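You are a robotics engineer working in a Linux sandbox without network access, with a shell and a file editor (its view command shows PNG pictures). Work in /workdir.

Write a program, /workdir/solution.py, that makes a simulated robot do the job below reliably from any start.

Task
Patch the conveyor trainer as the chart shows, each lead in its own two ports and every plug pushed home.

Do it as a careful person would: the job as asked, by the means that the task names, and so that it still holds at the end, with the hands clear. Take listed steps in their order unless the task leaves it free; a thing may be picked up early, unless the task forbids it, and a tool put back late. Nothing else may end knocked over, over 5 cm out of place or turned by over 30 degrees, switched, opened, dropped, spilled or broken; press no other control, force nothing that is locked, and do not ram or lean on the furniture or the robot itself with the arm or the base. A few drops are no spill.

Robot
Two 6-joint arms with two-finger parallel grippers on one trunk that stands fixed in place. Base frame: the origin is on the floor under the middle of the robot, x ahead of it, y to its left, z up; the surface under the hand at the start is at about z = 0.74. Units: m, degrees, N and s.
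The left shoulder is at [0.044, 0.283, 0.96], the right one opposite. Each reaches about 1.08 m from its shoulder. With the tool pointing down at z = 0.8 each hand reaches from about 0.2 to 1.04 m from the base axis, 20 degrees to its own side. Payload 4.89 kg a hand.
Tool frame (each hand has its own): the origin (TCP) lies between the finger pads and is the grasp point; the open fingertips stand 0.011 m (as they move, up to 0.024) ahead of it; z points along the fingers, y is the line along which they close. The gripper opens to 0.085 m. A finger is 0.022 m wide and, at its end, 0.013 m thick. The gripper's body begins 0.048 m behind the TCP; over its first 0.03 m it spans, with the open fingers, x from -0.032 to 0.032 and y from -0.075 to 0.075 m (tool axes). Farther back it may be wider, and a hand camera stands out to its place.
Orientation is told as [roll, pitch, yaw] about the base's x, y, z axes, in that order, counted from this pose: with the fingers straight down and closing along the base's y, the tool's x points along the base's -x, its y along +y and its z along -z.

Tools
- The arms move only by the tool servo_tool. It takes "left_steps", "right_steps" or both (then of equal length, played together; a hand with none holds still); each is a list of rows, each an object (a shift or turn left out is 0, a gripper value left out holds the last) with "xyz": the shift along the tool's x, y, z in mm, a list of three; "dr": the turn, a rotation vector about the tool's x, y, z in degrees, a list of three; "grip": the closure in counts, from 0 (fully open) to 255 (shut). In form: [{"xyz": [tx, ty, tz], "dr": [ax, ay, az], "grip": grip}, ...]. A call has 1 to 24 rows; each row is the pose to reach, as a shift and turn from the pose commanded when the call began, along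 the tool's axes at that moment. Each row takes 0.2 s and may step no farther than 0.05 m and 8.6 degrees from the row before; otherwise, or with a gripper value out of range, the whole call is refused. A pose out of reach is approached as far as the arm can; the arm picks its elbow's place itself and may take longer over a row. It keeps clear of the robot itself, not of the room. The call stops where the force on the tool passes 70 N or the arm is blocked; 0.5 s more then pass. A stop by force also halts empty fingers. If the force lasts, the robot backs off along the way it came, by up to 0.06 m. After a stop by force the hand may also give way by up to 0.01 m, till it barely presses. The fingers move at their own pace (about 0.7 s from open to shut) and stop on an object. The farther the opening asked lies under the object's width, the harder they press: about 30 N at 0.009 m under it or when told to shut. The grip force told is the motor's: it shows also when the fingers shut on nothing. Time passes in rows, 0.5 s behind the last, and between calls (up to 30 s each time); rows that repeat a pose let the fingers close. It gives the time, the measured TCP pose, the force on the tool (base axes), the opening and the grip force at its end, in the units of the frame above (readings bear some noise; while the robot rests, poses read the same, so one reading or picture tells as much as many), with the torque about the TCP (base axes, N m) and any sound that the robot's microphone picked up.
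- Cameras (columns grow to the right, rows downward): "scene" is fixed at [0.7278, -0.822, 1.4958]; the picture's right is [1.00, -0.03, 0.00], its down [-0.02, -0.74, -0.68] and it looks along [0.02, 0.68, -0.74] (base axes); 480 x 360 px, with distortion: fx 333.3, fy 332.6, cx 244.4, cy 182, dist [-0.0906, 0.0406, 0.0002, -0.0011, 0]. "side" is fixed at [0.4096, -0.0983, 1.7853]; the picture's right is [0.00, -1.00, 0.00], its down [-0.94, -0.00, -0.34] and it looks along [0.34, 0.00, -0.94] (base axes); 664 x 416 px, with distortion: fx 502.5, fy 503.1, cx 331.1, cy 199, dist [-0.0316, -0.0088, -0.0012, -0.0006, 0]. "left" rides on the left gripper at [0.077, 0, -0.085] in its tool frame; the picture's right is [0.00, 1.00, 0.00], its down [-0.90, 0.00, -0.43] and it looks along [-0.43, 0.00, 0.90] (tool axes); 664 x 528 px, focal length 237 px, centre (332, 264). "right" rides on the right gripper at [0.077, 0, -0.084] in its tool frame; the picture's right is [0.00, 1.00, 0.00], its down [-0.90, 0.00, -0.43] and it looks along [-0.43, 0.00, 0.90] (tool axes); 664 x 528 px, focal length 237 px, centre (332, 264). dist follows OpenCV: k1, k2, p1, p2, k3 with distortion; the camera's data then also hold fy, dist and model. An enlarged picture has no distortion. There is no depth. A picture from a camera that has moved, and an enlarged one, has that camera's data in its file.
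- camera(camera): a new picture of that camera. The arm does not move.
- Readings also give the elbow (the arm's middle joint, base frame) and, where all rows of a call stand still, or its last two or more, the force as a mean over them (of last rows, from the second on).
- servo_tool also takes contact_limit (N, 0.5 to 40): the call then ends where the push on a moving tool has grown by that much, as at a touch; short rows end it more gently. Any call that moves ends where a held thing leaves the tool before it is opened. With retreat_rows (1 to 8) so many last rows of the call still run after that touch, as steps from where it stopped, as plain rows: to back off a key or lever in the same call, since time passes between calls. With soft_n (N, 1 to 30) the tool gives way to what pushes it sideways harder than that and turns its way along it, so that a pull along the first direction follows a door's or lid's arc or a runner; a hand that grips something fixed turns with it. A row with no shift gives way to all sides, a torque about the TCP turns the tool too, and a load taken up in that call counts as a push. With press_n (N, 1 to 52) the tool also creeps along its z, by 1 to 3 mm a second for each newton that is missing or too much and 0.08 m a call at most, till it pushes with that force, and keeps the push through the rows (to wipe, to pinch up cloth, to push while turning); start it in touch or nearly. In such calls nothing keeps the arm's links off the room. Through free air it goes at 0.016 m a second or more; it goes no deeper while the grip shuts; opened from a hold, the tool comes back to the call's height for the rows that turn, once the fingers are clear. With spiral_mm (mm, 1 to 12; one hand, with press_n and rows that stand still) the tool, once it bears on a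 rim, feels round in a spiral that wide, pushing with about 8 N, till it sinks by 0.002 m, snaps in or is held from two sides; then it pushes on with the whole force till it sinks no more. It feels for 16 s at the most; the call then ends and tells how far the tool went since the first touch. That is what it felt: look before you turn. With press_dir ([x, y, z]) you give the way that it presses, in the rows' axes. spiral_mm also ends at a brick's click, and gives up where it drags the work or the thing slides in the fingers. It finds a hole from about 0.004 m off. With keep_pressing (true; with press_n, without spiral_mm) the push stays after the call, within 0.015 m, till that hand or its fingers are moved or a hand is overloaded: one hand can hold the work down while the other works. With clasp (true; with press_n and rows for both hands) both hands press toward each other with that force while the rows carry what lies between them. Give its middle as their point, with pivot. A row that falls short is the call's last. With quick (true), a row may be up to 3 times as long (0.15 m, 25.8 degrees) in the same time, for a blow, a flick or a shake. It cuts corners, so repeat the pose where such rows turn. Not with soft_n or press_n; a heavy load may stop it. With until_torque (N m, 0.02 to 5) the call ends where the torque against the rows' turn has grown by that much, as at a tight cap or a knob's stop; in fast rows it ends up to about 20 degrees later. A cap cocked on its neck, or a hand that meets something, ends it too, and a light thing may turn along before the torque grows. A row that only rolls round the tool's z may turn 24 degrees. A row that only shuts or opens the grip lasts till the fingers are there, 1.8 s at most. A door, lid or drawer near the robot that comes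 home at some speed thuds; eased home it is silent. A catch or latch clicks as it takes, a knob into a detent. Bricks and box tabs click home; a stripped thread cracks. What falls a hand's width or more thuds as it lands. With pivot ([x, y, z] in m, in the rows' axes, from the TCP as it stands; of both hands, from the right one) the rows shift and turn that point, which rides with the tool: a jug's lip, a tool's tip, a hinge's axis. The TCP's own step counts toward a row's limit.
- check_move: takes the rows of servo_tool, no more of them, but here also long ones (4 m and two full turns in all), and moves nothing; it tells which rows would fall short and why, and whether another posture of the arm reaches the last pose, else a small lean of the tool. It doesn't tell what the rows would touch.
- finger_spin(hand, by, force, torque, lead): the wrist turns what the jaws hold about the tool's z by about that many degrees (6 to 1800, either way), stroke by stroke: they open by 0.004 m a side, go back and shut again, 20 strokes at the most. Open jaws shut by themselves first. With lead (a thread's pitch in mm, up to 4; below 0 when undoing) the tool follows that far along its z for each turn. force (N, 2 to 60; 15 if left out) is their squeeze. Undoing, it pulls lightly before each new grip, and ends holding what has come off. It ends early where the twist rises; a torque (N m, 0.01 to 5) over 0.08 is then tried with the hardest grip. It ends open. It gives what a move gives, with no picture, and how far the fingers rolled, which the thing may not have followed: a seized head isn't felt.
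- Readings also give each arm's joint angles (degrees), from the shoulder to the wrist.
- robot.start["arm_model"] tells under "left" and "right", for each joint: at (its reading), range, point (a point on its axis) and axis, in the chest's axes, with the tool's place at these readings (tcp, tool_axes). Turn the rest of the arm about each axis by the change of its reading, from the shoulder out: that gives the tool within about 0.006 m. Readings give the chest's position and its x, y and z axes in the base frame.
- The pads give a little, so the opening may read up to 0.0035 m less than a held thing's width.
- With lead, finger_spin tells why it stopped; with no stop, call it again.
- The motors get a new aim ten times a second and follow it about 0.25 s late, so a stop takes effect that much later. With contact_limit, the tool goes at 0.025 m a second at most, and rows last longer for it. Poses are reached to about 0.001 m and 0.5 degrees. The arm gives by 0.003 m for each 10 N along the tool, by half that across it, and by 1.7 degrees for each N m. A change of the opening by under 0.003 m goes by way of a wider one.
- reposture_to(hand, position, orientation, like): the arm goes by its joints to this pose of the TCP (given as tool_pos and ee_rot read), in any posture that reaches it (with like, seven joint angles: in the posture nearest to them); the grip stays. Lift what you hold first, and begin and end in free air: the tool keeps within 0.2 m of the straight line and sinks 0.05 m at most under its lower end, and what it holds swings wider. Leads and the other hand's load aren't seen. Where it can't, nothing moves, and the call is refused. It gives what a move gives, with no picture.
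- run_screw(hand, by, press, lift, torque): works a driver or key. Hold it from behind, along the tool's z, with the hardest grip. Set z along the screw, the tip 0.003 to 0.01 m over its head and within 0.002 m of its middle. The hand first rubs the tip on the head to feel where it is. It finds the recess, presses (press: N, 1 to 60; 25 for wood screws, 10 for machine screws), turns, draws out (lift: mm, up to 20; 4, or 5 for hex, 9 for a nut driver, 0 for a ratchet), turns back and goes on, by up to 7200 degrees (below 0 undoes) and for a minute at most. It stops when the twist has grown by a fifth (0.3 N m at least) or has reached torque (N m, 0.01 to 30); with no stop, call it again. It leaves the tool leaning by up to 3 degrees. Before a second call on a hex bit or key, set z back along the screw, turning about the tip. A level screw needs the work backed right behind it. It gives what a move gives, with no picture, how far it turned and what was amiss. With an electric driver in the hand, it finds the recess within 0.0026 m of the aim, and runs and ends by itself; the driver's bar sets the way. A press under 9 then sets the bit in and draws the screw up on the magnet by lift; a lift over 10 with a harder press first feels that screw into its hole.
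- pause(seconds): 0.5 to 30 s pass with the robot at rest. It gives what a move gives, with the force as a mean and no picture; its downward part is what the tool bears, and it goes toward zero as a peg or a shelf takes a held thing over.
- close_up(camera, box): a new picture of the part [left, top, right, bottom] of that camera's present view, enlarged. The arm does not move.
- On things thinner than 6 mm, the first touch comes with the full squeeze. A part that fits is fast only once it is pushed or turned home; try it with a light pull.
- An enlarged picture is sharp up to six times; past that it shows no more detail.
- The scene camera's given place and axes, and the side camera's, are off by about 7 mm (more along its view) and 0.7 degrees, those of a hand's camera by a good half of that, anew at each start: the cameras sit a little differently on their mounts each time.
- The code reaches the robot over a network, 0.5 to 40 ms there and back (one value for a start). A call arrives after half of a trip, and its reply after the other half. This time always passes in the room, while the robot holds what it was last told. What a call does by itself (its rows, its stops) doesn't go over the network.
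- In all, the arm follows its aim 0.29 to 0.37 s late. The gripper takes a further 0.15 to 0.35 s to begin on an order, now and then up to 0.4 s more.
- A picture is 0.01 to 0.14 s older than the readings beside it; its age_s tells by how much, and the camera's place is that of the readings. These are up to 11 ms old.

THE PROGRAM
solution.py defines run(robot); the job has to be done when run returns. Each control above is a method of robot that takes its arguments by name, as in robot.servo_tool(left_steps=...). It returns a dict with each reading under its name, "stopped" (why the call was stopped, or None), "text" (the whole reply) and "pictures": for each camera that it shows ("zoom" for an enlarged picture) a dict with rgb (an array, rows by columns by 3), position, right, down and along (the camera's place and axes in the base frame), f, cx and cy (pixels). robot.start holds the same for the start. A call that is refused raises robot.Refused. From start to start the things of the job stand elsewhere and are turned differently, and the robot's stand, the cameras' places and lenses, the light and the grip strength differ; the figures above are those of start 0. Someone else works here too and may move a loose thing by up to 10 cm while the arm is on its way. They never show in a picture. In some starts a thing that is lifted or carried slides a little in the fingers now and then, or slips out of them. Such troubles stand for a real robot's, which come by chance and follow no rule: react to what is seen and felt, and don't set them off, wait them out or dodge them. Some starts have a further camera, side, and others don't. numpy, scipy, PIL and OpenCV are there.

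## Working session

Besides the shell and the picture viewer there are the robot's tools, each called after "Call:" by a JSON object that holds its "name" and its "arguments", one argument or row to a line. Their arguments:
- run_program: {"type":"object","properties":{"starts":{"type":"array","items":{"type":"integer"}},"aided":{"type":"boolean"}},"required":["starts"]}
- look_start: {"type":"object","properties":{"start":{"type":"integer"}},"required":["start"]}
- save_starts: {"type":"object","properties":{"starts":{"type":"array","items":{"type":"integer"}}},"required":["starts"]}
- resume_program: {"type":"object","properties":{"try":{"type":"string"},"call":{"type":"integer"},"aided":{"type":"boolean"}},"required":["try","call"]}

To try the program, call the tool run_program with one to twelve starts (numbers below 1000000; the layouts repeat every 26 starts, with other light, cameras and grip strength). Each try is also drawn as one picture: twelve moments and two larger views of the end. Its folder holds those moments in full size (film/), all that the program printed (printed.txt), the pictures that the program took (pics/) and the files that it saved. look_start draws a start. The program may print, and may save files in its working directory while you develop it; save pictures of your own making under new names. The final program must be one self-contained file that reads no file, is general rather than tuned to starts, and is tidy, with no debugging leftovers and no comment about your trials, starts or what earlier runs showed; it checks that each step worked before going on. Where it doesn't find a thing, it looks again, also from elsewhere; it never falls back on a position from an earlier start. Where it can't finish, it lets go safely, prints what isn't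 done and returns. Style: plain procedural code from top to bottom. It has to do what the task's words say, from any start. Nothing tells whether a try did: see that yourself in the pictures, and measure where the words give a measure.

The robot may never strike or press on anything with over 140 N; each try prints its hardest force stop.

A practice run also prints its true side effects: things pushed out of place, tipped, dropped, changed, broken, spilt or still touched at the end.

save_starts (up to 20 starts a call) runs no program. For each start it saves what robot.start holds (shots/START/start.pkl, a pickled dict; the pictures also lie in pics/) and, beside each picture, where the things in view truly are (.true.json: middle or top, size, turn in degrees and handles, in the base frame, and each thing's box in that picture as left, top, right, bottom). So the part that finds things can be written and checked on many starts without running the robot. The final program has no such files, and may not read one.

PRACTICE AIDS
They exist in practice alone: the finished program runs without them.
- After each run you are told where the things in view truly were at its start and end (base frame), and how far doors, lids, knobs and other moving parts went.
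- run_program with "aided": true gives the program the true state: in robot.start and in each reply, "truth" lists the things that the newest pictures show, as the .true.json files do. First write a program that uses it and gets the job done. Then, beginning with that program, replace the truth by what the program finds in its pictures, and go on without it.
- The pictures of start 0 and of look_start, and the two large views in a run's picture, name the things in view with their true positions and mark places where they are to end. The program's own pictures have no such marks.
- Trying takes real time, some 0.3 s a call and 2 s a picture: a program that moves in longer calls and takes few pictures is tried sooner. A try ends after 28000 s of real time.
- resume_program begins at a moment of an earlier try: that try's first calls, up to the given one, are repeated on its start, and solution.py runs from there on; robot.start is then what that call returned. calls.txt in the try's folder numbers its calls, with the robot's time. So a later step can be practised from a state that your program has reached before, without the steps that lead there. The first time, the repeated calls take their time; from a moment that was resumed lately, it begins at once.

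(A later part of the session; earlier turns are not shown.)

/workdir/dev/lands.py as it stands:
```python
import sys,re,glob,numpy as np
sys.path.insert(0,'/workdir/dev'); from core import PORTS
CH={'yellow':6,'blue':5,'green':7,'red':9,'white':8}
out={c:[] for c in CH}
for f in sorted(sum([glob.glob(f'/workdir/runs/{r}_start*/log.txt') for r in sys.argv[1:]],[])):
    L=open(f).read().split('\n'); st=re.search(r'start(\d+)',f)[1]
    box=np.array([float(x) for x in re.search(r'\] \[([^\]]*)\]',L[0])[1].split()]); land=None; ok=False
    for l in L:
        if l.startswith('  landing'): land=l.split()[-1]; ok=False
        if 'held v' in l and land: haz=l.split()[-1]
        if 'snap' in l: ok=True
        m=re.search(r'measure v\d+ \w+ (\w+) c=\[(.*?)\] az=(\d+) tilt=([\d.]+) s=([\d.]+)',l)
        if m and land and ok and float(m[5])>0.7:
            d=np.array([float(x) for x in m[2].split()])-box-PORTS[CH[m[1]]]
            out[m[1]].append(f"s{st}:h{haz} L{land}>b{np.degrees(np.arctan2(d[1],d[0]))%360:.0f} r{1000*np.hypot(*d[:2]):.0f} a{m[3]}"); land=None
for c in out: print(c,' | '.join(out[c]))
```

```bash
cd /workdir && for s in 4 6 13; do echo "### $s"; grep -B7 -A4 "^Setback" runs/022_start$s/log.txt | cut -c1-150; done; cat runs/022_start*/log.txt | grep "picked" | awk '{print $7}' | sort -n | tr '\n' ' '; echo; grep -h "out of reach\|fell" runs/022_start*/log.txt | cut -c1-170 | head -20; grep -c snap runs/022_start*/log.txt | tr '\n' ' '; python3 dev/lands.py 022 | grep "^blue\|^red"
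```

```text
### 4
   [278 t=606.1] ['stopped in row 7 (right hand): TOUCH']
== blue call 280 t 609.7
  measure v75 left blue c=[0.688 0.124 0.749] az=97 tilt=70.5 s=0.89 [0.89, 0.89]  | err [ 1.4  0.7 -0.7] tilt 70
  pick v77 call 289 left angle 40 az 97 cost 0.04 direct True crowd 0.0
  picked firm True w 0.0133 short -0.6
  landing [0.673 0.181] bearing 165.0 165
   [297 t=638.7] ['stopped in row 3 (left hand): the held thing left the tool']
Setback: the left hand did not arrive (stopped in row 3 (left hand): the held thing left the tool; the commanded pose is now the measured one).
== blue call 300 t 645.6
  measure v80 left blue c=[0.678 0.128 0.746] az=56 tilt=89.9 s=0.89 [0.89, 0.89]  | err [ 0.   0.7 -0.1] tilt 90
  measure v82 left blue c=[ 0.685 -0.159  0.746] az=272 tilt=89.7 s=0.89 [0.89, 0.89]  | err [-0.3 -0.1 -0. ] tilt 90
  pick v84 call 313 left angle 40 az 272 cost 0.06 direct True crowd 0.0
### 6
   [303 t=682.3] ['the left went: [-0.0003, 0.0006, -0.0067]', 'heard: snap', 'stopped in row 4 (left hand): SANK']
  depth 14.7
== blue call 305 t 686.0
  measure v80 right blue c=[0.75  0.03  0.749] az=106 tilt=71.1 s=0.89 [0.89, 0.89]  | err [-0.2 -0.2  0.5] tilt 72
  pick v82 call 314 left angle 50 az 106 cost 0.03 direct True crowd 0.0
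  picked firm True w 0.012 short -1.1
   [323 t=723.4] ['stopped in row 14 (left hand): the held thing left the tool']
Setback: the left hand did not arrive (stopped in row 14 (left hand): the held thing left the tool; the commanded pose is now the measured one).
== blue call 326 t 730.6
  measure v85 right blue c=[ 0.773 -0.033  0.75 ] az=108 tilt=69.4 s=0.88 [0.89, 0.88]  | err [-0.3 -0.6 -0.2] tilt 70
  pick v87 call 335 right angle 50 az 108 cost 0.13 direct True crowd 0.0
  picked firm True w 0.013 short -0.5
### 13
   [282 t=632.1] ['the left went: [0.0001, 0.0012, -0.0066]', 'heard: snap', 'stopped in row 4 (left hand): SANK']
  depth 14.6
== blue call 284 t 635.8
  measure v75 left blue c=[0.698 0.25  0.749] az=128 tilt=74.9 s=0.82 [0.89, 0.82]  | err [-0.2 -0.  -0.2] tilt 75
  pick v77 call 293 left angle 50 az 128 cost 0.03 direct True crowd 0.0
  picked firm True w 0.0119 short -0.8
   [301 t=665.8] ['stopped in row 8 (left hand): the held thing left the tool']
Setback: the left hand did not arrive (stopped in row 8 (left hand): the held thing left the tool; the commanded pose is now the measured one).
== blue call 304 t 672.5
  measure v80 left blue c=[0.7   0.21  0.749] az=133 tilt=73.8 s=0.82 [0.89, 0.82]  | err [ 0.2 -1.1  0. ] tilt 73
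  pick v82 call 313 left angle 50 az 133 cost 0.03 direct True crowd 0.0
  picked firm True w 0.012 short 0.8
-2.5 -2.4 -2.2 -2.1 -2.0 -1.9 -1.5 -1.5 -1.2 -1.1 -1.1 -1.1 -1.0 -0.9 -0.8 -0.8 -0.7 -0.6 -0.6 -0.6 -0.6 -0.5 -0.5 -0.5 -0.4 -0.4 -0.4 -0.3 -0.3 -0.3 -0.3 -0.3 -0.3 -0.1 -0.1 -0.1 -0.0 -0.0 0.1 0.1 0.1 0.1 0.1 0.2 0.2 0.2 0.3 0.3 0.3 0.3 0.4 0.4 0.4 0.4 0.5 0.5 0.5 0.5 0.6 0.7 0.7 0.8 0.8 0.8 0.9 1.0 1.0 1.0 1.1 1.1 1.1 1.2 1.2 1.2 1.2 1.2 1.2 1.3 1.4 1.5 1.5 1.6 1.6 1.6 1.8 2.5 2.6 
runs/022_start10/log.txt:10 runs/022_start11/log.txt:10 runs/022_start12/log.txt:10 runs/022_start13/log.txt:10 runs/022_start4/log.txt:10 runs/022_start6/log.txt:10 runs/022_start7/log.txt:10 runs/022_start9/log.txt:10 blue s10:h116 L175>b181 r144 a90 | s11:h105 L165>b167 r178 a128 | s12:h105 L165>b176 r169 a128 | s13:h105 L165>b173 r174 a128 | s4:h115 L175>b181 r173 a114 | s6:h115 L175>b179 r171 a106 | s7:h115 L175>b178 r178 a135 | s9:h115 L175>b176 r184 a135
red s10:h245 L200>b199 r175 a227 | s11:h245 L185>b185 r174 a218 | s12:h245 L185>b186 r176 a218 | s13:h244 L185>b185 r174 a219 | s4:h245 L185>b185 r175 a218 | s6:h245 L185>b187 r180 a226 | s7:h245 L185>b186 r176 a218 | s9:h245 L185>b185 r176 a218
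```

Call:
{"name": "run_program", "arguments": {
  "starts": [14,15,16,17,18,19,20,21,22,23,24,25],
  "aided": true
}}

```text
start 14: the program ran to its end; ended at 735 s after 345 calls; force stops 0; side effects: none; picture: runs/023_start14/film.png
truly, at the start (base frame, m): yellow lead middle [0.623, 0.113, 0.743]; yellow plug middle [0.626, 0.262, 0.746], turned 179.0 degrees; yellow plug middle [0.62, -0.035, 0.746], turned 179.0 degrees; blue lead middle [0.65, -0.312, 0.743]; blue plug middle [0.664, -0.165, 0.746], turned 175.0 degrees; blue plug middle [0.635, -0.46, 0.746], turned 175.0 degrees; green lead middle [0.678, 0.122, 0.743]; green plug middle [0.68, 0.27, 0.746], turned 180.0 degrees; green plug middle [0.676, -0.026, 0.746], turned 180.0 degrees; red lead middle [0.772, -0.24, 0.743]; red plug middle [0.724, -0.099, 0.746], turned -161.0 degrees; red plug middle [0.819, -0.38, 0.746], turned -161.0 degrees; white lead middle [0.761, 0.128, 0.743]; white plug middle [0.784, 0.275, 0.746], turned 172.0 degrees; white plug middle [0.738, -0.018, 0.746], turned 172.0 degrees
truly, at the end (base frame, m): yellow lead middle [0.842, 0.009, 0.83]; yellow plug middle [0.809, 0.078, 0.788], turned 44.0 degrees; yellow plug middle [0.871, 0.014, 0.788], turned 125.0 degrees; blue lead middle [0.849, 0.022, 0.86]; blue plug middle [0.809, 0.014, 0.788], turned 39.0 degrees; blue plug middle [0.871, 0.078, 0.788], turned 107.0 degrees; green lead middle [0.857, -0.103, 0.86]; green plug middle [0.871, -0.05, 0.788], turned -56.0 degrees; green plug middle [0.809, -0.114, 0.788], turned -130.0 degrees; red lead middle [0.838, -0.115, 0.838]; red plug middle [0.809, -0.05, 0.788], turned -82.0 degrees; red plug middle [0.871, -0.179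, 0.788], turned -114.0 degrees; white lead middle [0.878, -0.16, 0.83]; white plug middle [0.871, -0.114, 0.788], turned -56.0 degrees; white plug middle [0.809, -0.178, 0.788], turned -141.0 degrees
Setback: the left hand did not arrive (stopped in row 6 (left hand): the held thing left the tool; the command [101]
All leads are patched as the chart shows. [345]
seated 10 real 904 cpu 48 [345]

start 15: the program ran to its end; ended at 699 s after 324 calls; force stops 0; side effects: none; picture: runs/023_start15/film.png
truly, at the start (base frame, m): yellow lead middle [0.623, 0.234, 0.743]; yellow plug middle [0.617, 0.382, 0.746], turned -178.0 degrees; yellow plug middle [0.628, 0.085, 0.746], turned -178.0 degrees; blue lead middle [0.628, -0.155, 0.743]; blue plug middle [0.628, -0.006, 0.746], turned -180.0 degrees; blue plug middle [0.628, -0.303, 0.746], turned -179.0 degrees; green lead middle [0.735, 0.272, 0.743]; green plug middle [0.73, 0.421, 0.746], turned -178.0 degrees; green plug middle [0.74, 0.124, 0.746], turned -178.0 degrees; red lead middle [0.747, -0.167, 0.743]; red plug middle [0.721, -0.021, 0.746], turned -169.0 degrees; red plug middle [0.774, -0.313, 0.746], turned -169.0 degrees; white lead middle [0.678, 0.207, 0.743]; white plug middle [0.651, 0.353, 0.746], turned -169.0 degrees; white plug middle [0.706, 0.061, 0.746], turned -169.0 degrees
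truly, at the end (base frame, m): yellow lead middle [0.84, 0.059, 0.832]; yellow plug middle [0.809, 0.128, 0.788], turned 36.0 degrees; yellow plug middle [0.871, 0.064, 0.788], turned 125.0 degrees; blue lead middle [0.848, 0.074, 0.862]; blue plug middle [0.871, 0.128, 0.788], turned -76.0 degrees; blue plug middle [0.809, 0.064, 0.788], turned -140.0 degrees; green lead middle [0.856, -0.049, 0.862]; green plug middle [0.871, 0.0, 0.788], turned -56.0 degrees; green plug middle [0.809, -0.064, 0.788], turned -131.0 degrees; red lead middle [0.844, -0.066, 0.844]; red plug middle [0.809, 0.0, 0.788], turned -52.0 degrees; red plug middle [0.871, -0.128, 0.788], turned -115.0 degrees; white lead middle [0.878, -0.111, 0.829]; white plug middle [0.871, -0.064, 0.788], turned -56.0 degrees; white plug middle [0.809, -0.128, 0.788], turned -131.0 degrees
All leads are patched as the chart shows. [324]
seated 10 real 856 cpu 47 [324]

start 16: the program ran to its end; ended at 861 s after 405 calls; force stops 0; side effects: none; picture: runs/023_start16/film.png
truly, at the start (base frame, m): yellow lead middle [0.62, 0.124, 0.743]; yellow plug middle [0.618, 0.273, 0.746], turned -179.0 degrees; yellow plug middle [0.62, -0.024, 0.746], turned -179.0 degrees; blue lead middle [0.643, -0.244, 0.743]; blue plug middle [0.639, -0.095, 0.746], turned -178.0 degrees; blue plug middle [0.646, -0.392, 0.746], turned -178.0 degrees; green lead middle [0.679, 0.124, 0.743]; green plug middle [0.683, 0.272, 0.746], turned 179.0 degrees; green plug middle [0.676, -0.024, 0.746], turned 179.0 degrees; red lead middle [0.723, -0.33, 0.743]; red plug middle [0.734, -0.182, 0.746], turned 176.0 degrees; red plug middle [0.712, -0.478, 0.746], turned 176.0 degrees; white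 lead middle [0.745, 0.161, 0.743]; white plug middle [0.771, 0.307, 0.746], turned 171.0 degrees; white plug middle [0.719, 0.015, 0.746], turned 171.0 degrees
truly, at the end (base frame, m): yellow lead middle [0.841, -0.041, 0.83]; yellow plug middle [0.809, 0.028, 0.788], turned 44.0 degrees; yellow plug middle [0.871, -0.036, 0.788], turned 124.0 degrees; blue lead middle [0.851, -0.027, 0.86]; blue plug middle [0.809, -0.036, 0.788], turned 39.0 degrees; blue plug middle [0.871, 0.028, 0.788], turned 113.0 degrees; green lead middle [0.856, -0.154, 0.86]; green plug middle [0.809, -0.164, 0.788], turned 39.0 degrees; green plug middle [0.871, -0.1, 0.788], turned 125.0 degrees; red lead middle [0.84, -0.166, 0.834]; red plug middle [0.808, -0.1, 0.788], turned -57.0 degrees; red plug middle [0.871, -0.228, 0.788], turned -116.0 degrees; white lead middle [0.877, -0.212, 0.82]; white plug middle [0.871, -0.164, 0.788], turned -55.0 degrees; white plug middle [0.809, -0.228, 0.788], turned -129.0 degrees
Setback: the white plug has turned too far in the fingers. [76]
Setback: no loose white plug can be taken. [89]
Setback: no loose white plug can be taken. [113]
  LAY: RESEAT (8, 0.0) [114]
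All leads are patched as the chart shows. [405]
seated 10 real 1063 cpu 57 [405]

start 17: the program ran to its end; ended at 787 s after 352 calls; force stops 0; side effects: none; picture: runs/023_start17/film.png
truly, at the start (base frame, m): yellow lead middle [0.684, 0.278, 0.743]; yellow plug middle [0.718, 0.423, 0.746], turned 165.0 degrees; yellow plug middle [0.664, 0.131, 0.746], turned 175.0 degrees; blue lead middle [0.72, -0.282, 0.743]; blue plug middle [0.737, -0.134, 0.746], turned 173.0 degrees; blue plug middle [0.702, -0.429, 0.746], turned 173.0 degrees; green lead middle [0.633, 0.142, 0.743]; green plug middle [0.641, 0.29, 0.746], turned 177.0 degrees; green plug middle [0.627, -0.007, 0.746], turned 178.0 degrees; red lead middle [0.683, -0.213, 0.743]; red plug middle [0.672, -0.065, 0.746], turned -172.0 degrees; red plug middle [0.674, -0.36, 0.746], turned 172.0 degrees; white lead middle [0.762, 0.209, 0.743]; white plug middle [0.798, 0.353, 0.746], turned 167.0 degrees; white plug middle [0.726, 0.065, 0.746], turned 167.0 degrees
truly, at the end (base frame, m): yellow lead middle [0.841, 0.059, 0.831]; yellow plug middle [0.809, 0.128, 0.788], turned 42.0 degrees; yellow plug middle [0.871, 0.064, 0.788], turned 125.0 degrees; blue lead middle [0.846, 0.073, 0.861]; blue plug middle [0.809, 0.064, 0.788], turned 39.0 degrees; blue plug middle [0.871, 0.128, 0.788], turned 100.0 degrees; green lead middle [0.858, -0.053, 0.859]; green plug middle [0.809, -0.064, 0.788], turned 40.0 degrees; green plug middle [0.871, 0.0, 0.788], turned 125.0 degrees; red lead middle [0.841, -0.066, 0.839]; red plug middle [0.871, -0.128, 0.788], turned 65.0 degrees; red plug middle [0.808, 0.0, 0.788], turned 114.0 degrees; white lead middle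 [0.874, -0.111, 0.821]; white plug middle [0.871, -0.064, 0.788], turned -55.0 degrees; white plug middle [0.809, -0.128, 0.788], turned -41.0 degrees
  LAY DOWN call 275 [275]
All leads are patched as the chart shows. [352]
seated 10 real 963 cpu 49 [352]

start 18: the program ran to its end; ended at 813 s after 381 calls; force stops 0; side effects: none; picture: runs/023_start18/film.png
truly, at the start (base frame, m): yellow lead middle [0.634, 0.175, 0.743]; yellow plug middle [0.642, 0.323, 0.746], turned 177.0 degrees; yellow plug middle [0.626, 0.026, 0.746], turned 177.0 degrees; blue lead middle [0.657, -0.176, 0.743]; blue plug middle [0.662, -0.027, 0.746], turned 179.0 degrees; blue plug middle [0.653, -0.324, 0.746], turned 179.0 degrees; green lead middle [0.731, 0.277, 0.744]; green plug middle [0.769, 0.42, 0.746], turned 164.0 degrees; green plug middle [0.694, 0.133, 0.746], turned 176.0 degrees; red lead middle [0.722, -0.163, 0.743]; red plug middle [0.714, -0.015, 0.746], turned -176.0 degrees; red plug middle [0.731, -0.312, 0.746], turned -176.0 degrees; white lead middle [0.733, 0.15, 0.743]; white plug middle [0.72, 0.298, 0.746], turned 177.0 degrees; white plug middle [0.745, 0.002, 0.746], turned -175.0 degrees
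truly, at the end (base frame, m): yellow lead middle [0.839, 0.059, 0.833]; yellow plug middle [0.871, 0.064, 0.788], turned -57.0 degrees; yellow plug middle [0.809, 0.128, 0.788], turned -141.0 degrees; blue lead middle [0.849, 0.073, 0.86]; blue plug middle [0.809, 0.064, 0.788], turned 39.0 degrees; blue plug middle [0.871, 0.128, 0.788], turned 115.0 degrees; green lead middle [0.863, -0.044, 0.857]; green plug middle [0.871, 0.0, 0.788], turned -146.0 degrees; green plug middle [0.809, -0.064, 0.788], turned -40.0 degrees; red lead middle [0.854, -0.061, 0.858]; red plug middle [0.871, -0.128, 0.788], turned 64.0 degrees; red plug middle [0.809, 0.0, 0.788], turned 97.0 degrees; white lead middle [0.878, -0.111, 0.827]; white plug middle [0.871, -0.064, 0.788], turned -58.0 degrees; white plug middle [0.809, -0.128, 0.788], turned -134.0 degrees
  LAY DOWN call 45 [45]
Setback: the left hand did not arrive (stopped in row 1 (left hand): the held thing left the tool; the command [46]
  LAY DOWN call 72 [72]
All leads are patched as the chart shows. [381]
seated 10 real 991 cpu 56 [381]

start 19: the program ran to its end; ended at 697 s after 323 calls; force stops 0; side effects: none; picture: runs/023_start19/film.png
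truly, at the start (base frame, m): yellow lead middle [0.611, 0.32, 0.743]; yellow plug middle [0.616, 0.468, 0.746], turned 178.0 degrees; yellow plug middle [0.604, 0.172, 0.746], turned 178.0 degrees; blue lead middle [0.643, -0.099, 0.743]; blue plug middle [0.646, 0.049, 0.746], turned 179.0 degrees; blue plug middle [0.641, -0.248, 0.746], turned 180.0 degrees; green lead middle [0.676, 0.272, 0.743]; green plug middle [0.684, 0.42, 0.746], turned 177.0 degrees; green plug middle [0.667, 0.124, 0.746], turned 177.0 degrees; red lead middle [0.717, -0.167, 0.743]; red plug middle [0.688, -0.021, 0.746], turned -168.0 degrees; red plug middle [0.746, -0.313, 0.746], turned -168.0 degrees; white lead middle [0.743, 0.266, 0.743]; white plug middle [0.781, 0.409, 0.746], turned 166.0 degrees; white plug middle [0.706, 0.122, 0.746], turned 166.0 degrees
truly, at the end (base frame, m): yellow lead middle [0.84, 0.159, 0.833]; yellow plug middle [0.809, 0.228, 0.788], turned 35.0 degrees; yellow plug middle [0.871, 0.164, 0.788], turned 125.0 degrees; blue lead middle [0.851, 0.173, 0.861]; blue plug middle [0.871, 0.228, 0.788], turned -67.0 degrees; blue plug middle [0.809, 0.164, 0.788], turned -141.0 degrees; green lead middle [0.855, 0.056, 0.864]; green plug middle [0.809, 0.036, 0.788], turned 35.0 degrees; green plug middle [0.871, 0.1, 0.788], turned 126.0 degrees; red lead middle [0.844, 0.033, 0.853]; red plug middle [0.871, -0.028, 0.788], turned 64.0 degrees; red plug middle [0.808, 0.1, 0.788], turned 118.0 degrees; white lead middle [0.878, -0.011, 0.827]; white plug middle [0.871, 0.036, 0.788], turned -54.0 degrees; white plug middle [0.809, -0.028, 0.788], turned -141.0 degrees
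All leads are patched as the chart shows. [323]
seated 10 real 897 cpu 45 [323]

start 20: the program ran to its end; ended at 765 s after 355 calls; force stops 0; side effects: none; picture: runs/023_start20/film.png
truly, at the start (base frame, m): yellow lead middle [0.678, 0.104, 0.743]; yellow plug middle [0.683, 0.252, 0.746], turned 178.0 degrees; yellow plug middle [0.671, -0.044, 0.746], turned 178.0 degrees; blue lead middle [0.781, -0.386, 0.743]; blue plug middle [0.806, -0.24, 0.746], turned 172.0 degrees; blue plug middle [0.75, -0.532, 0.746], turned 168.0 degrees; green lead middle [0.811, 0.177, 0.743]; green plug middle [0.817, 0.324, 0.746], turned 175.0 degrees; green plug middle [0.813, 0.028, 0.746], turned -178.0 degrees; red lead middle [0.723, -0.327, 0.743]; red plug middle [0.718, -0.178, 0.746], turned -178.0 degrees; red plug middle [0.724, -0.475, 0.746], turned 179.0 degrees; white lead middle [0.771, 0.094, 0.743]; white plug middle [0.759, 0.242, 0.746], turned -175.0 degrees; white plug middle [0.789, -0.054, 0.746], turned -171.0 degrees
truly, at the end (base frame, m): yellow lead middle [0.891, -0.04, 0.828]; yellow plug middle [0.859, 0.028, 0.788], turned 48.0 degrees; yellow plug middle [0.921, -0.036, 0.788], turned 124.0 degrees; blue lead middle [0.895, -0.026, 0.862]; blue plug middle [0.859, -0.036, 0.788], turned 49.0 degrees; blue plug middle [0.921, 0.029, 0.788], turned 102.0 degrees; green lead middle [0.907, -0.148, 0.862]; green plug middle [0.921, -0.1, 0.788], turned -55.0 degrees; green plug middle [0.859, -0.164, 0.788], turned -131.0 degrees; red lead middle [0.896, -0.167, 0.861]; red plug middle [0.921, -0.228, 0.788], turned 64.0 degrees; red plug middle [0.859, -0.1, 0.788], turned 145.0 degrees; white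 lead middle [0.898, -0.164, 0.837]; white plug middle [0.921, -0.164, 0.788], turned 55.0 degrees; white plug middle [0.859, -0.228, 0.788], turned 137.0 degrees
  LAY DOWN call 277 [277]
All leads are patched as the chart shows. [355]
seated 10 real 955 cpu 48 [355]

start 21: the program ran to its end; ended at 715 s after 329 calls; force stops 0; side effects: none; picture: runs/023_start21/film.png
truly, at the start (base frame, m): yellow lead middle [0.639, 0.1, 0.743]; yellow plug middle [0.639, 0.249, 0.746], turned -180.0 degrees; yellow plug middle [0.639, -0.048, 0.746], turned -180.0 degrees; blue lead middle [0.738, -0.285, 0.744]; blue plug middle [0.738, -0.137, 0.746], turned -175.0 degrees; blue plug middle [0.708, -0.429, 0.746], turned -111.0 degrees; green lead middle [0.681, 0.095, 0.743]; green plug middle [0.69, 0.244, 0.746], turned 177.0 degrees; green plug middle [0.672, -0.053, 0.746], turned 177.0 degrees; red lead middle [0.714, -0.329, 0.743]; red plug middle [0.675, -0.188, 0.746], turned -170.0 degrees; red plug middle [0.772, -0.465, 0.746], turned -156.0 degrees; white lead middle [0.762, 0.141, 0.743]; white plug middle [0.797, 0.285, 0.746], turned 167.0 degrees; white plug middle [0.727, -0.003, 0.746], turned 167.0 degrees
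truly, at the end (base frame, m): yellow lead middle [0.842, -0.04, 0.83]; yellow plug middle [0.809, 0.028, 0.788], turned 45.0 degrees; yellow plug middle [0.871, -0.036, 0.788], turned 125.0 degrees; blue lead middle [0.85, -0.026, 0.859]; blue plug middle [0.809, -0.036, 0.788], turned -47.0 degrees; blue plug middle [0.871, 0.029, 0.788], turned -164.0 degrees; green lead middle [0.857, -0.154, 0.86]; green plug middle [0.809, -0.164, 0.788], turned 40.0 degrees; green plug middle [0.871, -0.099, 0.788], turned 126.0 degrees; red lead middle [0.838, -0.165, 0.834]; red plug middle [0.809, -0.1, 0.788], turned -84.0 degrees; red plug middle [0.871, -0.228, 0.788], turned -115.0 degrees; white lead middle [0.878, -0.21, 0.829]; white plug middle [0.871, -0.164, 0.788], turned -55.0 degrees; white plug middle [0.809, -0.228, 0.788], turned -130.0 degrees
All leads are patched as the chart shows. [329]
seated 10 real 899 cpu 45 [329]

start 22: the program ran to its end; ended at 812 s after 387 calls; force stops 0; side effects: none; picture: runs/023_start22/film.png
truly, at the start (base frame, m): yellow lead middle [0.689, 0.297, 0.743]; yellow plug middle [0.726, 0.441, 0.746], turned 165.0 degrees; yellow plug middle [0.649, 0.155, 0.746], turned -108.0 degrees; blue lead middle [0.762, -0.324, 0.743]; blue plug middle [0.723, -0.181, 0.746], turned -165.0 degrees; blue plug middle [0.801, -0.467, 0.746], turned -165.0 degrees; green lead middle [0.673, 0.168, 0.743]; green plug middle [0.659, 0.315, 0.746], turned -174.0 degrees; green plug middle [0.687, 0.02, 0.746], turned -174.0 degrees; red lead middle [0.77, -0.194, 0.743]; red plug middle [0.733, -0.052, 0.746], turned -172.0 degrees; red plug middle [0.836, -0.327, 0.746], turned -146.0 degrees;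 white lead middle [0.758, 0.259, 0.743]; white plug middle [0.776, 0.407, 0.746], turned 174.0 degrees; white plug middle [0.74, 0.112, 0.746], turned 174.0 degrees
truly, at the end (base frame, m): yellow lead middle [0.844, 0.062, 0.833]; yellow plug middle [0.809, 0.128, 0.788], turned -141.0 degrees; yellow plug middle [0.871, 0.064, 0.788], turned -56.0 degrees; blue lead middle [0.87, 0.078, 0.845]; blue plug middle [0.809, 0.064, 0.788], turned 96.0 degrees; blue plug middle [0.871, 0.128, 0.788], turned 116.0 degrees; green lead middle [0.857, -0.053, 0.86]; green plug middle [0.871, 0.0, 0.788], turned -56.0 degrees; green plug middle [0.809, -0.064, 0.788], turned -131.0 degrees; red lead middle [0.842, -0.066, 0.837]; red plug middle [0.809, 0.0, 0.788], turned -66.0 degrees; red plug middle [0.871, -0.129, 0.788], turned -115.0 degrees; white lead middle [0.878, -0.111, 0.828]; white plug middle [0.871, -0.064, 0.788], turned -56.0 degrees; white plug middle [0.809, -0.128, 0.788], turned -132.0 degrees
  LAY DOWN call 272 [272]
Setback: the left hand did not arrive (stopped in row 5 (left hand): the held thing left the tool; the command [297]
Setback: the left hand did not arrive (stopped in row 1 (left hand): the held thing left the tool; the command [315]
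All leads are patched as the chart shows. [387]
seated 10 real 1027 cpu 53 [387]

start 23: the program ran to its end; ended at 734 s after 350 calls; force stops 0; side effects: none; picture: runs/023_start23/film.png
truly, at the start (base frame, m): yellow lead middle [0.625, 0.171, 0.743]; yellow plug middle [0.634, 0.319, 0.746], turned 177.0 degrees; yellow plug middle [0.615, 0.022, 0.746], turned 177.0 degrees; blue lead middle [0.666, -0.281, 0.743]; blue plug middle [0.623, -0.139, 0.746], turned -163.0 degrees; blue plug middle [0.709, -0.423, 0.746], turned -163.0 degrees; green lead middle [0.666, 0.241, 0.743]; green plug middle [0.648, 0.388, 0.746], turned -172.0 degrees; green plug middle [0.685, 0.094, 0.746], turned -172.0 degrees; red lead middle [0.718, -0.244, 0.743]; red plug middle [0.668, -0.104, 0.746], turned -160.0 degrees; red plug middle [0.767, -0.384, 0.746], turned -160.0 degrees; white lead middle [0.737, 0.168, 0.743]; white plug middle [0.751, 0.316, 0.746], turned 175.0 degrees; white plug middle [0.723, 0.02, 0.746], turned 175.0 degrees
truly, at the end (base frame, m): yellow lead middle [0.839, 0.058, 0.831]; yellow plug middle [0.809, 0.128, 0.788], turned 30.0 degrees; yellow plug middle [0.871, 0.064, 0.788], turned 125.0 degrees; blue lead middle [0.872, 0.074, 0.841]; blue plug middle [0.809, 0.064, 0.788], turned 69.0 degrees; blue plug middle [0.871, 0.128, 0.788], turned 115.0 degrees; green lead middle [0.856, -0.049, 0.862]; green plug middle [0.809, -0.064, 0.788], turned 49.0 degrees; green plug middle [0.871, 0.0, 0.788], turned 126.0 degrees; red lead middle [0.844, -0.067, 0.848]; red plug middle [0.871, -0.128, 0.788], turned 65.0 degrees; red plug middle [0.809, 0.0, 0.788], turned 125.0 degrees; white lead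 middle [0.878, -0.11, 0.828]; white plug middle [0.871, -0.064, 0.788], turned -56.0 degrees; white plug middle [0.809, -0.128, 0.788], turned -131.0 degrees
  LAY DOWN call 269 [269]
All leads are patched as the chart shows. [350]
seated 10 real 976 cpu 47 [350]

start 24: the program ran to its end; ended at 736 s after 342 calls; force stops 0; side effects: none; picture: runs/023_start24/film.png
truly, at the start (base frame, m): yellow lead middle [0.72, 0.196, 0.743]; yellow plug middle [0.695, 0.342, 0.746], turned -173.0 degrees; yellow plug middle [0.746, 0.049, 0.746], turned 172.0 degrees; blue lead middle [0.66, -0.18, 0.743]; blue plug middle [0.658, -0.031, 0.746], turned -179.0 degrees; blue plug middle [0.662, -0.328, 0.746], turned -179.0 degrees; green lead middle [0.729, 0.0, 0.745]; green plug middle [0.766, 0.142, 0.75], turned -166.0 degrees; green plug middle [0.714, -0.147, 0.746], turned 174.0 degrees; red lead middle [0.778, -0.322, 0.743]; red plug middle [0.766, -0.174, 0.746], turned -175.0 degrees; red plug middle [0.79, -0.47, 0.746], turned -175.0 degrees; white lead middle [0.774, 0.121, 0.743]; white plug middle [0.77, 0.269, 0.746], turned -178.0 degrees; white plug middle [0.778, -0.028, 0.746], turned -179.0 degrees
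truly, at the end (base frame, m): yellow lead middle [0.892, -0.04, 0.828]; yellow plug middle [0.859, 0.028, 0.788], turned 49.0 degrees; yellow plug middle [0.921, -0.036, 0.788], turned 126.0 degrees; blue lead middle [0.9, -0.027, 0.862]; blue plug middle [0.921, 0.028, 0.788], turned -69.0 degrees; blue plug middle [0.859, -0.036, 0.788], turned -132.0 degrees; green lead middle [0.906, -0.148, 0.857]; green plug middle [0.921, -0.1, 0.788], turned 171.0 degrees; green plug middle [0.859, -0.164, 0.788], turned 4.0 degrees; red lead middle [0.908, -0.159, 0.856]; red plug middle [0.921, -0.228, 0.788], turned 66.0 degrees; red plug middle [0.859, -0.1, 0.788], turned 140.0 degrees; white lead middle [0.896, -0.164, 0.836]; white plug middle [0.921, -0.164, 0.788], turned 55.0 degrees; white plug middle [0.859, -0.228, 0.788], turned 137.0 degrees
Setback: the white plug is out of sight. [58]
Setback: the white plug is out of sight. [64]
All leads are patched as the chart shows. [342]
seated 10 real 956 cpu 48 [342]

start 25: the program ran to its end; ended at 764 s after 346 calls; force stops 0; side effects: none; picture: runs/023_start25/film.png
truly, at the start (base frame, m): yellow lead middle [0.616, 0.269, 0.743]; yellow plug middle [0.61, 0.418, 0.746], turned -178.0 degrees; yellow plug middle [0.621, 0.121, 0.746], turned -178.0 degrees; blue lead middle [0.754, -0.26, 0.743]; blue plug middle [0.724, -0.115, 0.746], turned -168.0 degrees; blue plug middle [0.783, -0.406, 0.746], turned -168.0 degrees; green lead middle [0.733, 0.177, 0.743]; green plug middle [0.73, 0.326, 0.746], turned -178.0 degrees; green plug middle [0.735, 0.029, 0.746], turned -178.0 degrees; red lead middle [0.664, -0.143, 0.743]; red plug middle [0.618, -0.002, 0.746],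 turned -162.0 degrees; red plug middle [0.71, -0.284, 0.746], turned -162.0 degrees; white lead middle [0.755, 0.314, 0.743]; white plug middle [0.792, 0.458, 0.746], turned 166.0 degrees; white plug middle [0.72, 0.169, 0.746], turned -104.0 degrees
truly, at the end (base frame, m): yellow lead middle [0.837, 0.108, 0.833]; yellow plug middle [0.871, 0.114, 0.788], turned -60.0 degrees; yellow plug middle [0.809, 0.178, 0.788], turned -149.0 degrees; blue lead middle [0.871, 0.127, 0.837]; blue plug middle [0.809, 0.114, 0.788], turned 87.0 degrees; blue plug middle [0.871, 0.178, 0.788], turned 106.0 degrees; green lead middle [0.856, 0.006, 0.864]; green plug middle [0.871, 0.05, 0.788], turned -57.0 degrees; green plug middle [0.809, -0.014, 0.788], turned -140.0 degrees; red lead middle [0.846, -0.016, 0.859]; red plug middle [0.871, -0.078, 0.788], turned 66.0 degrees; red plug middle [0.808, 0.05, 0.788], turned 103.0 degrees; white lead middle [0.878, -0.061, 0.828]; white plug middle [0.871, -0.014, 0.788], turned -54.0 degrees; white plug middle [0.809, -0.078, 0.788], turned -134.0 degrees
  LAY DOWN call 269 [269]
All leads are patched as the chart shows. [346]
seated 10 real 953 cpu 49 [346]
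```

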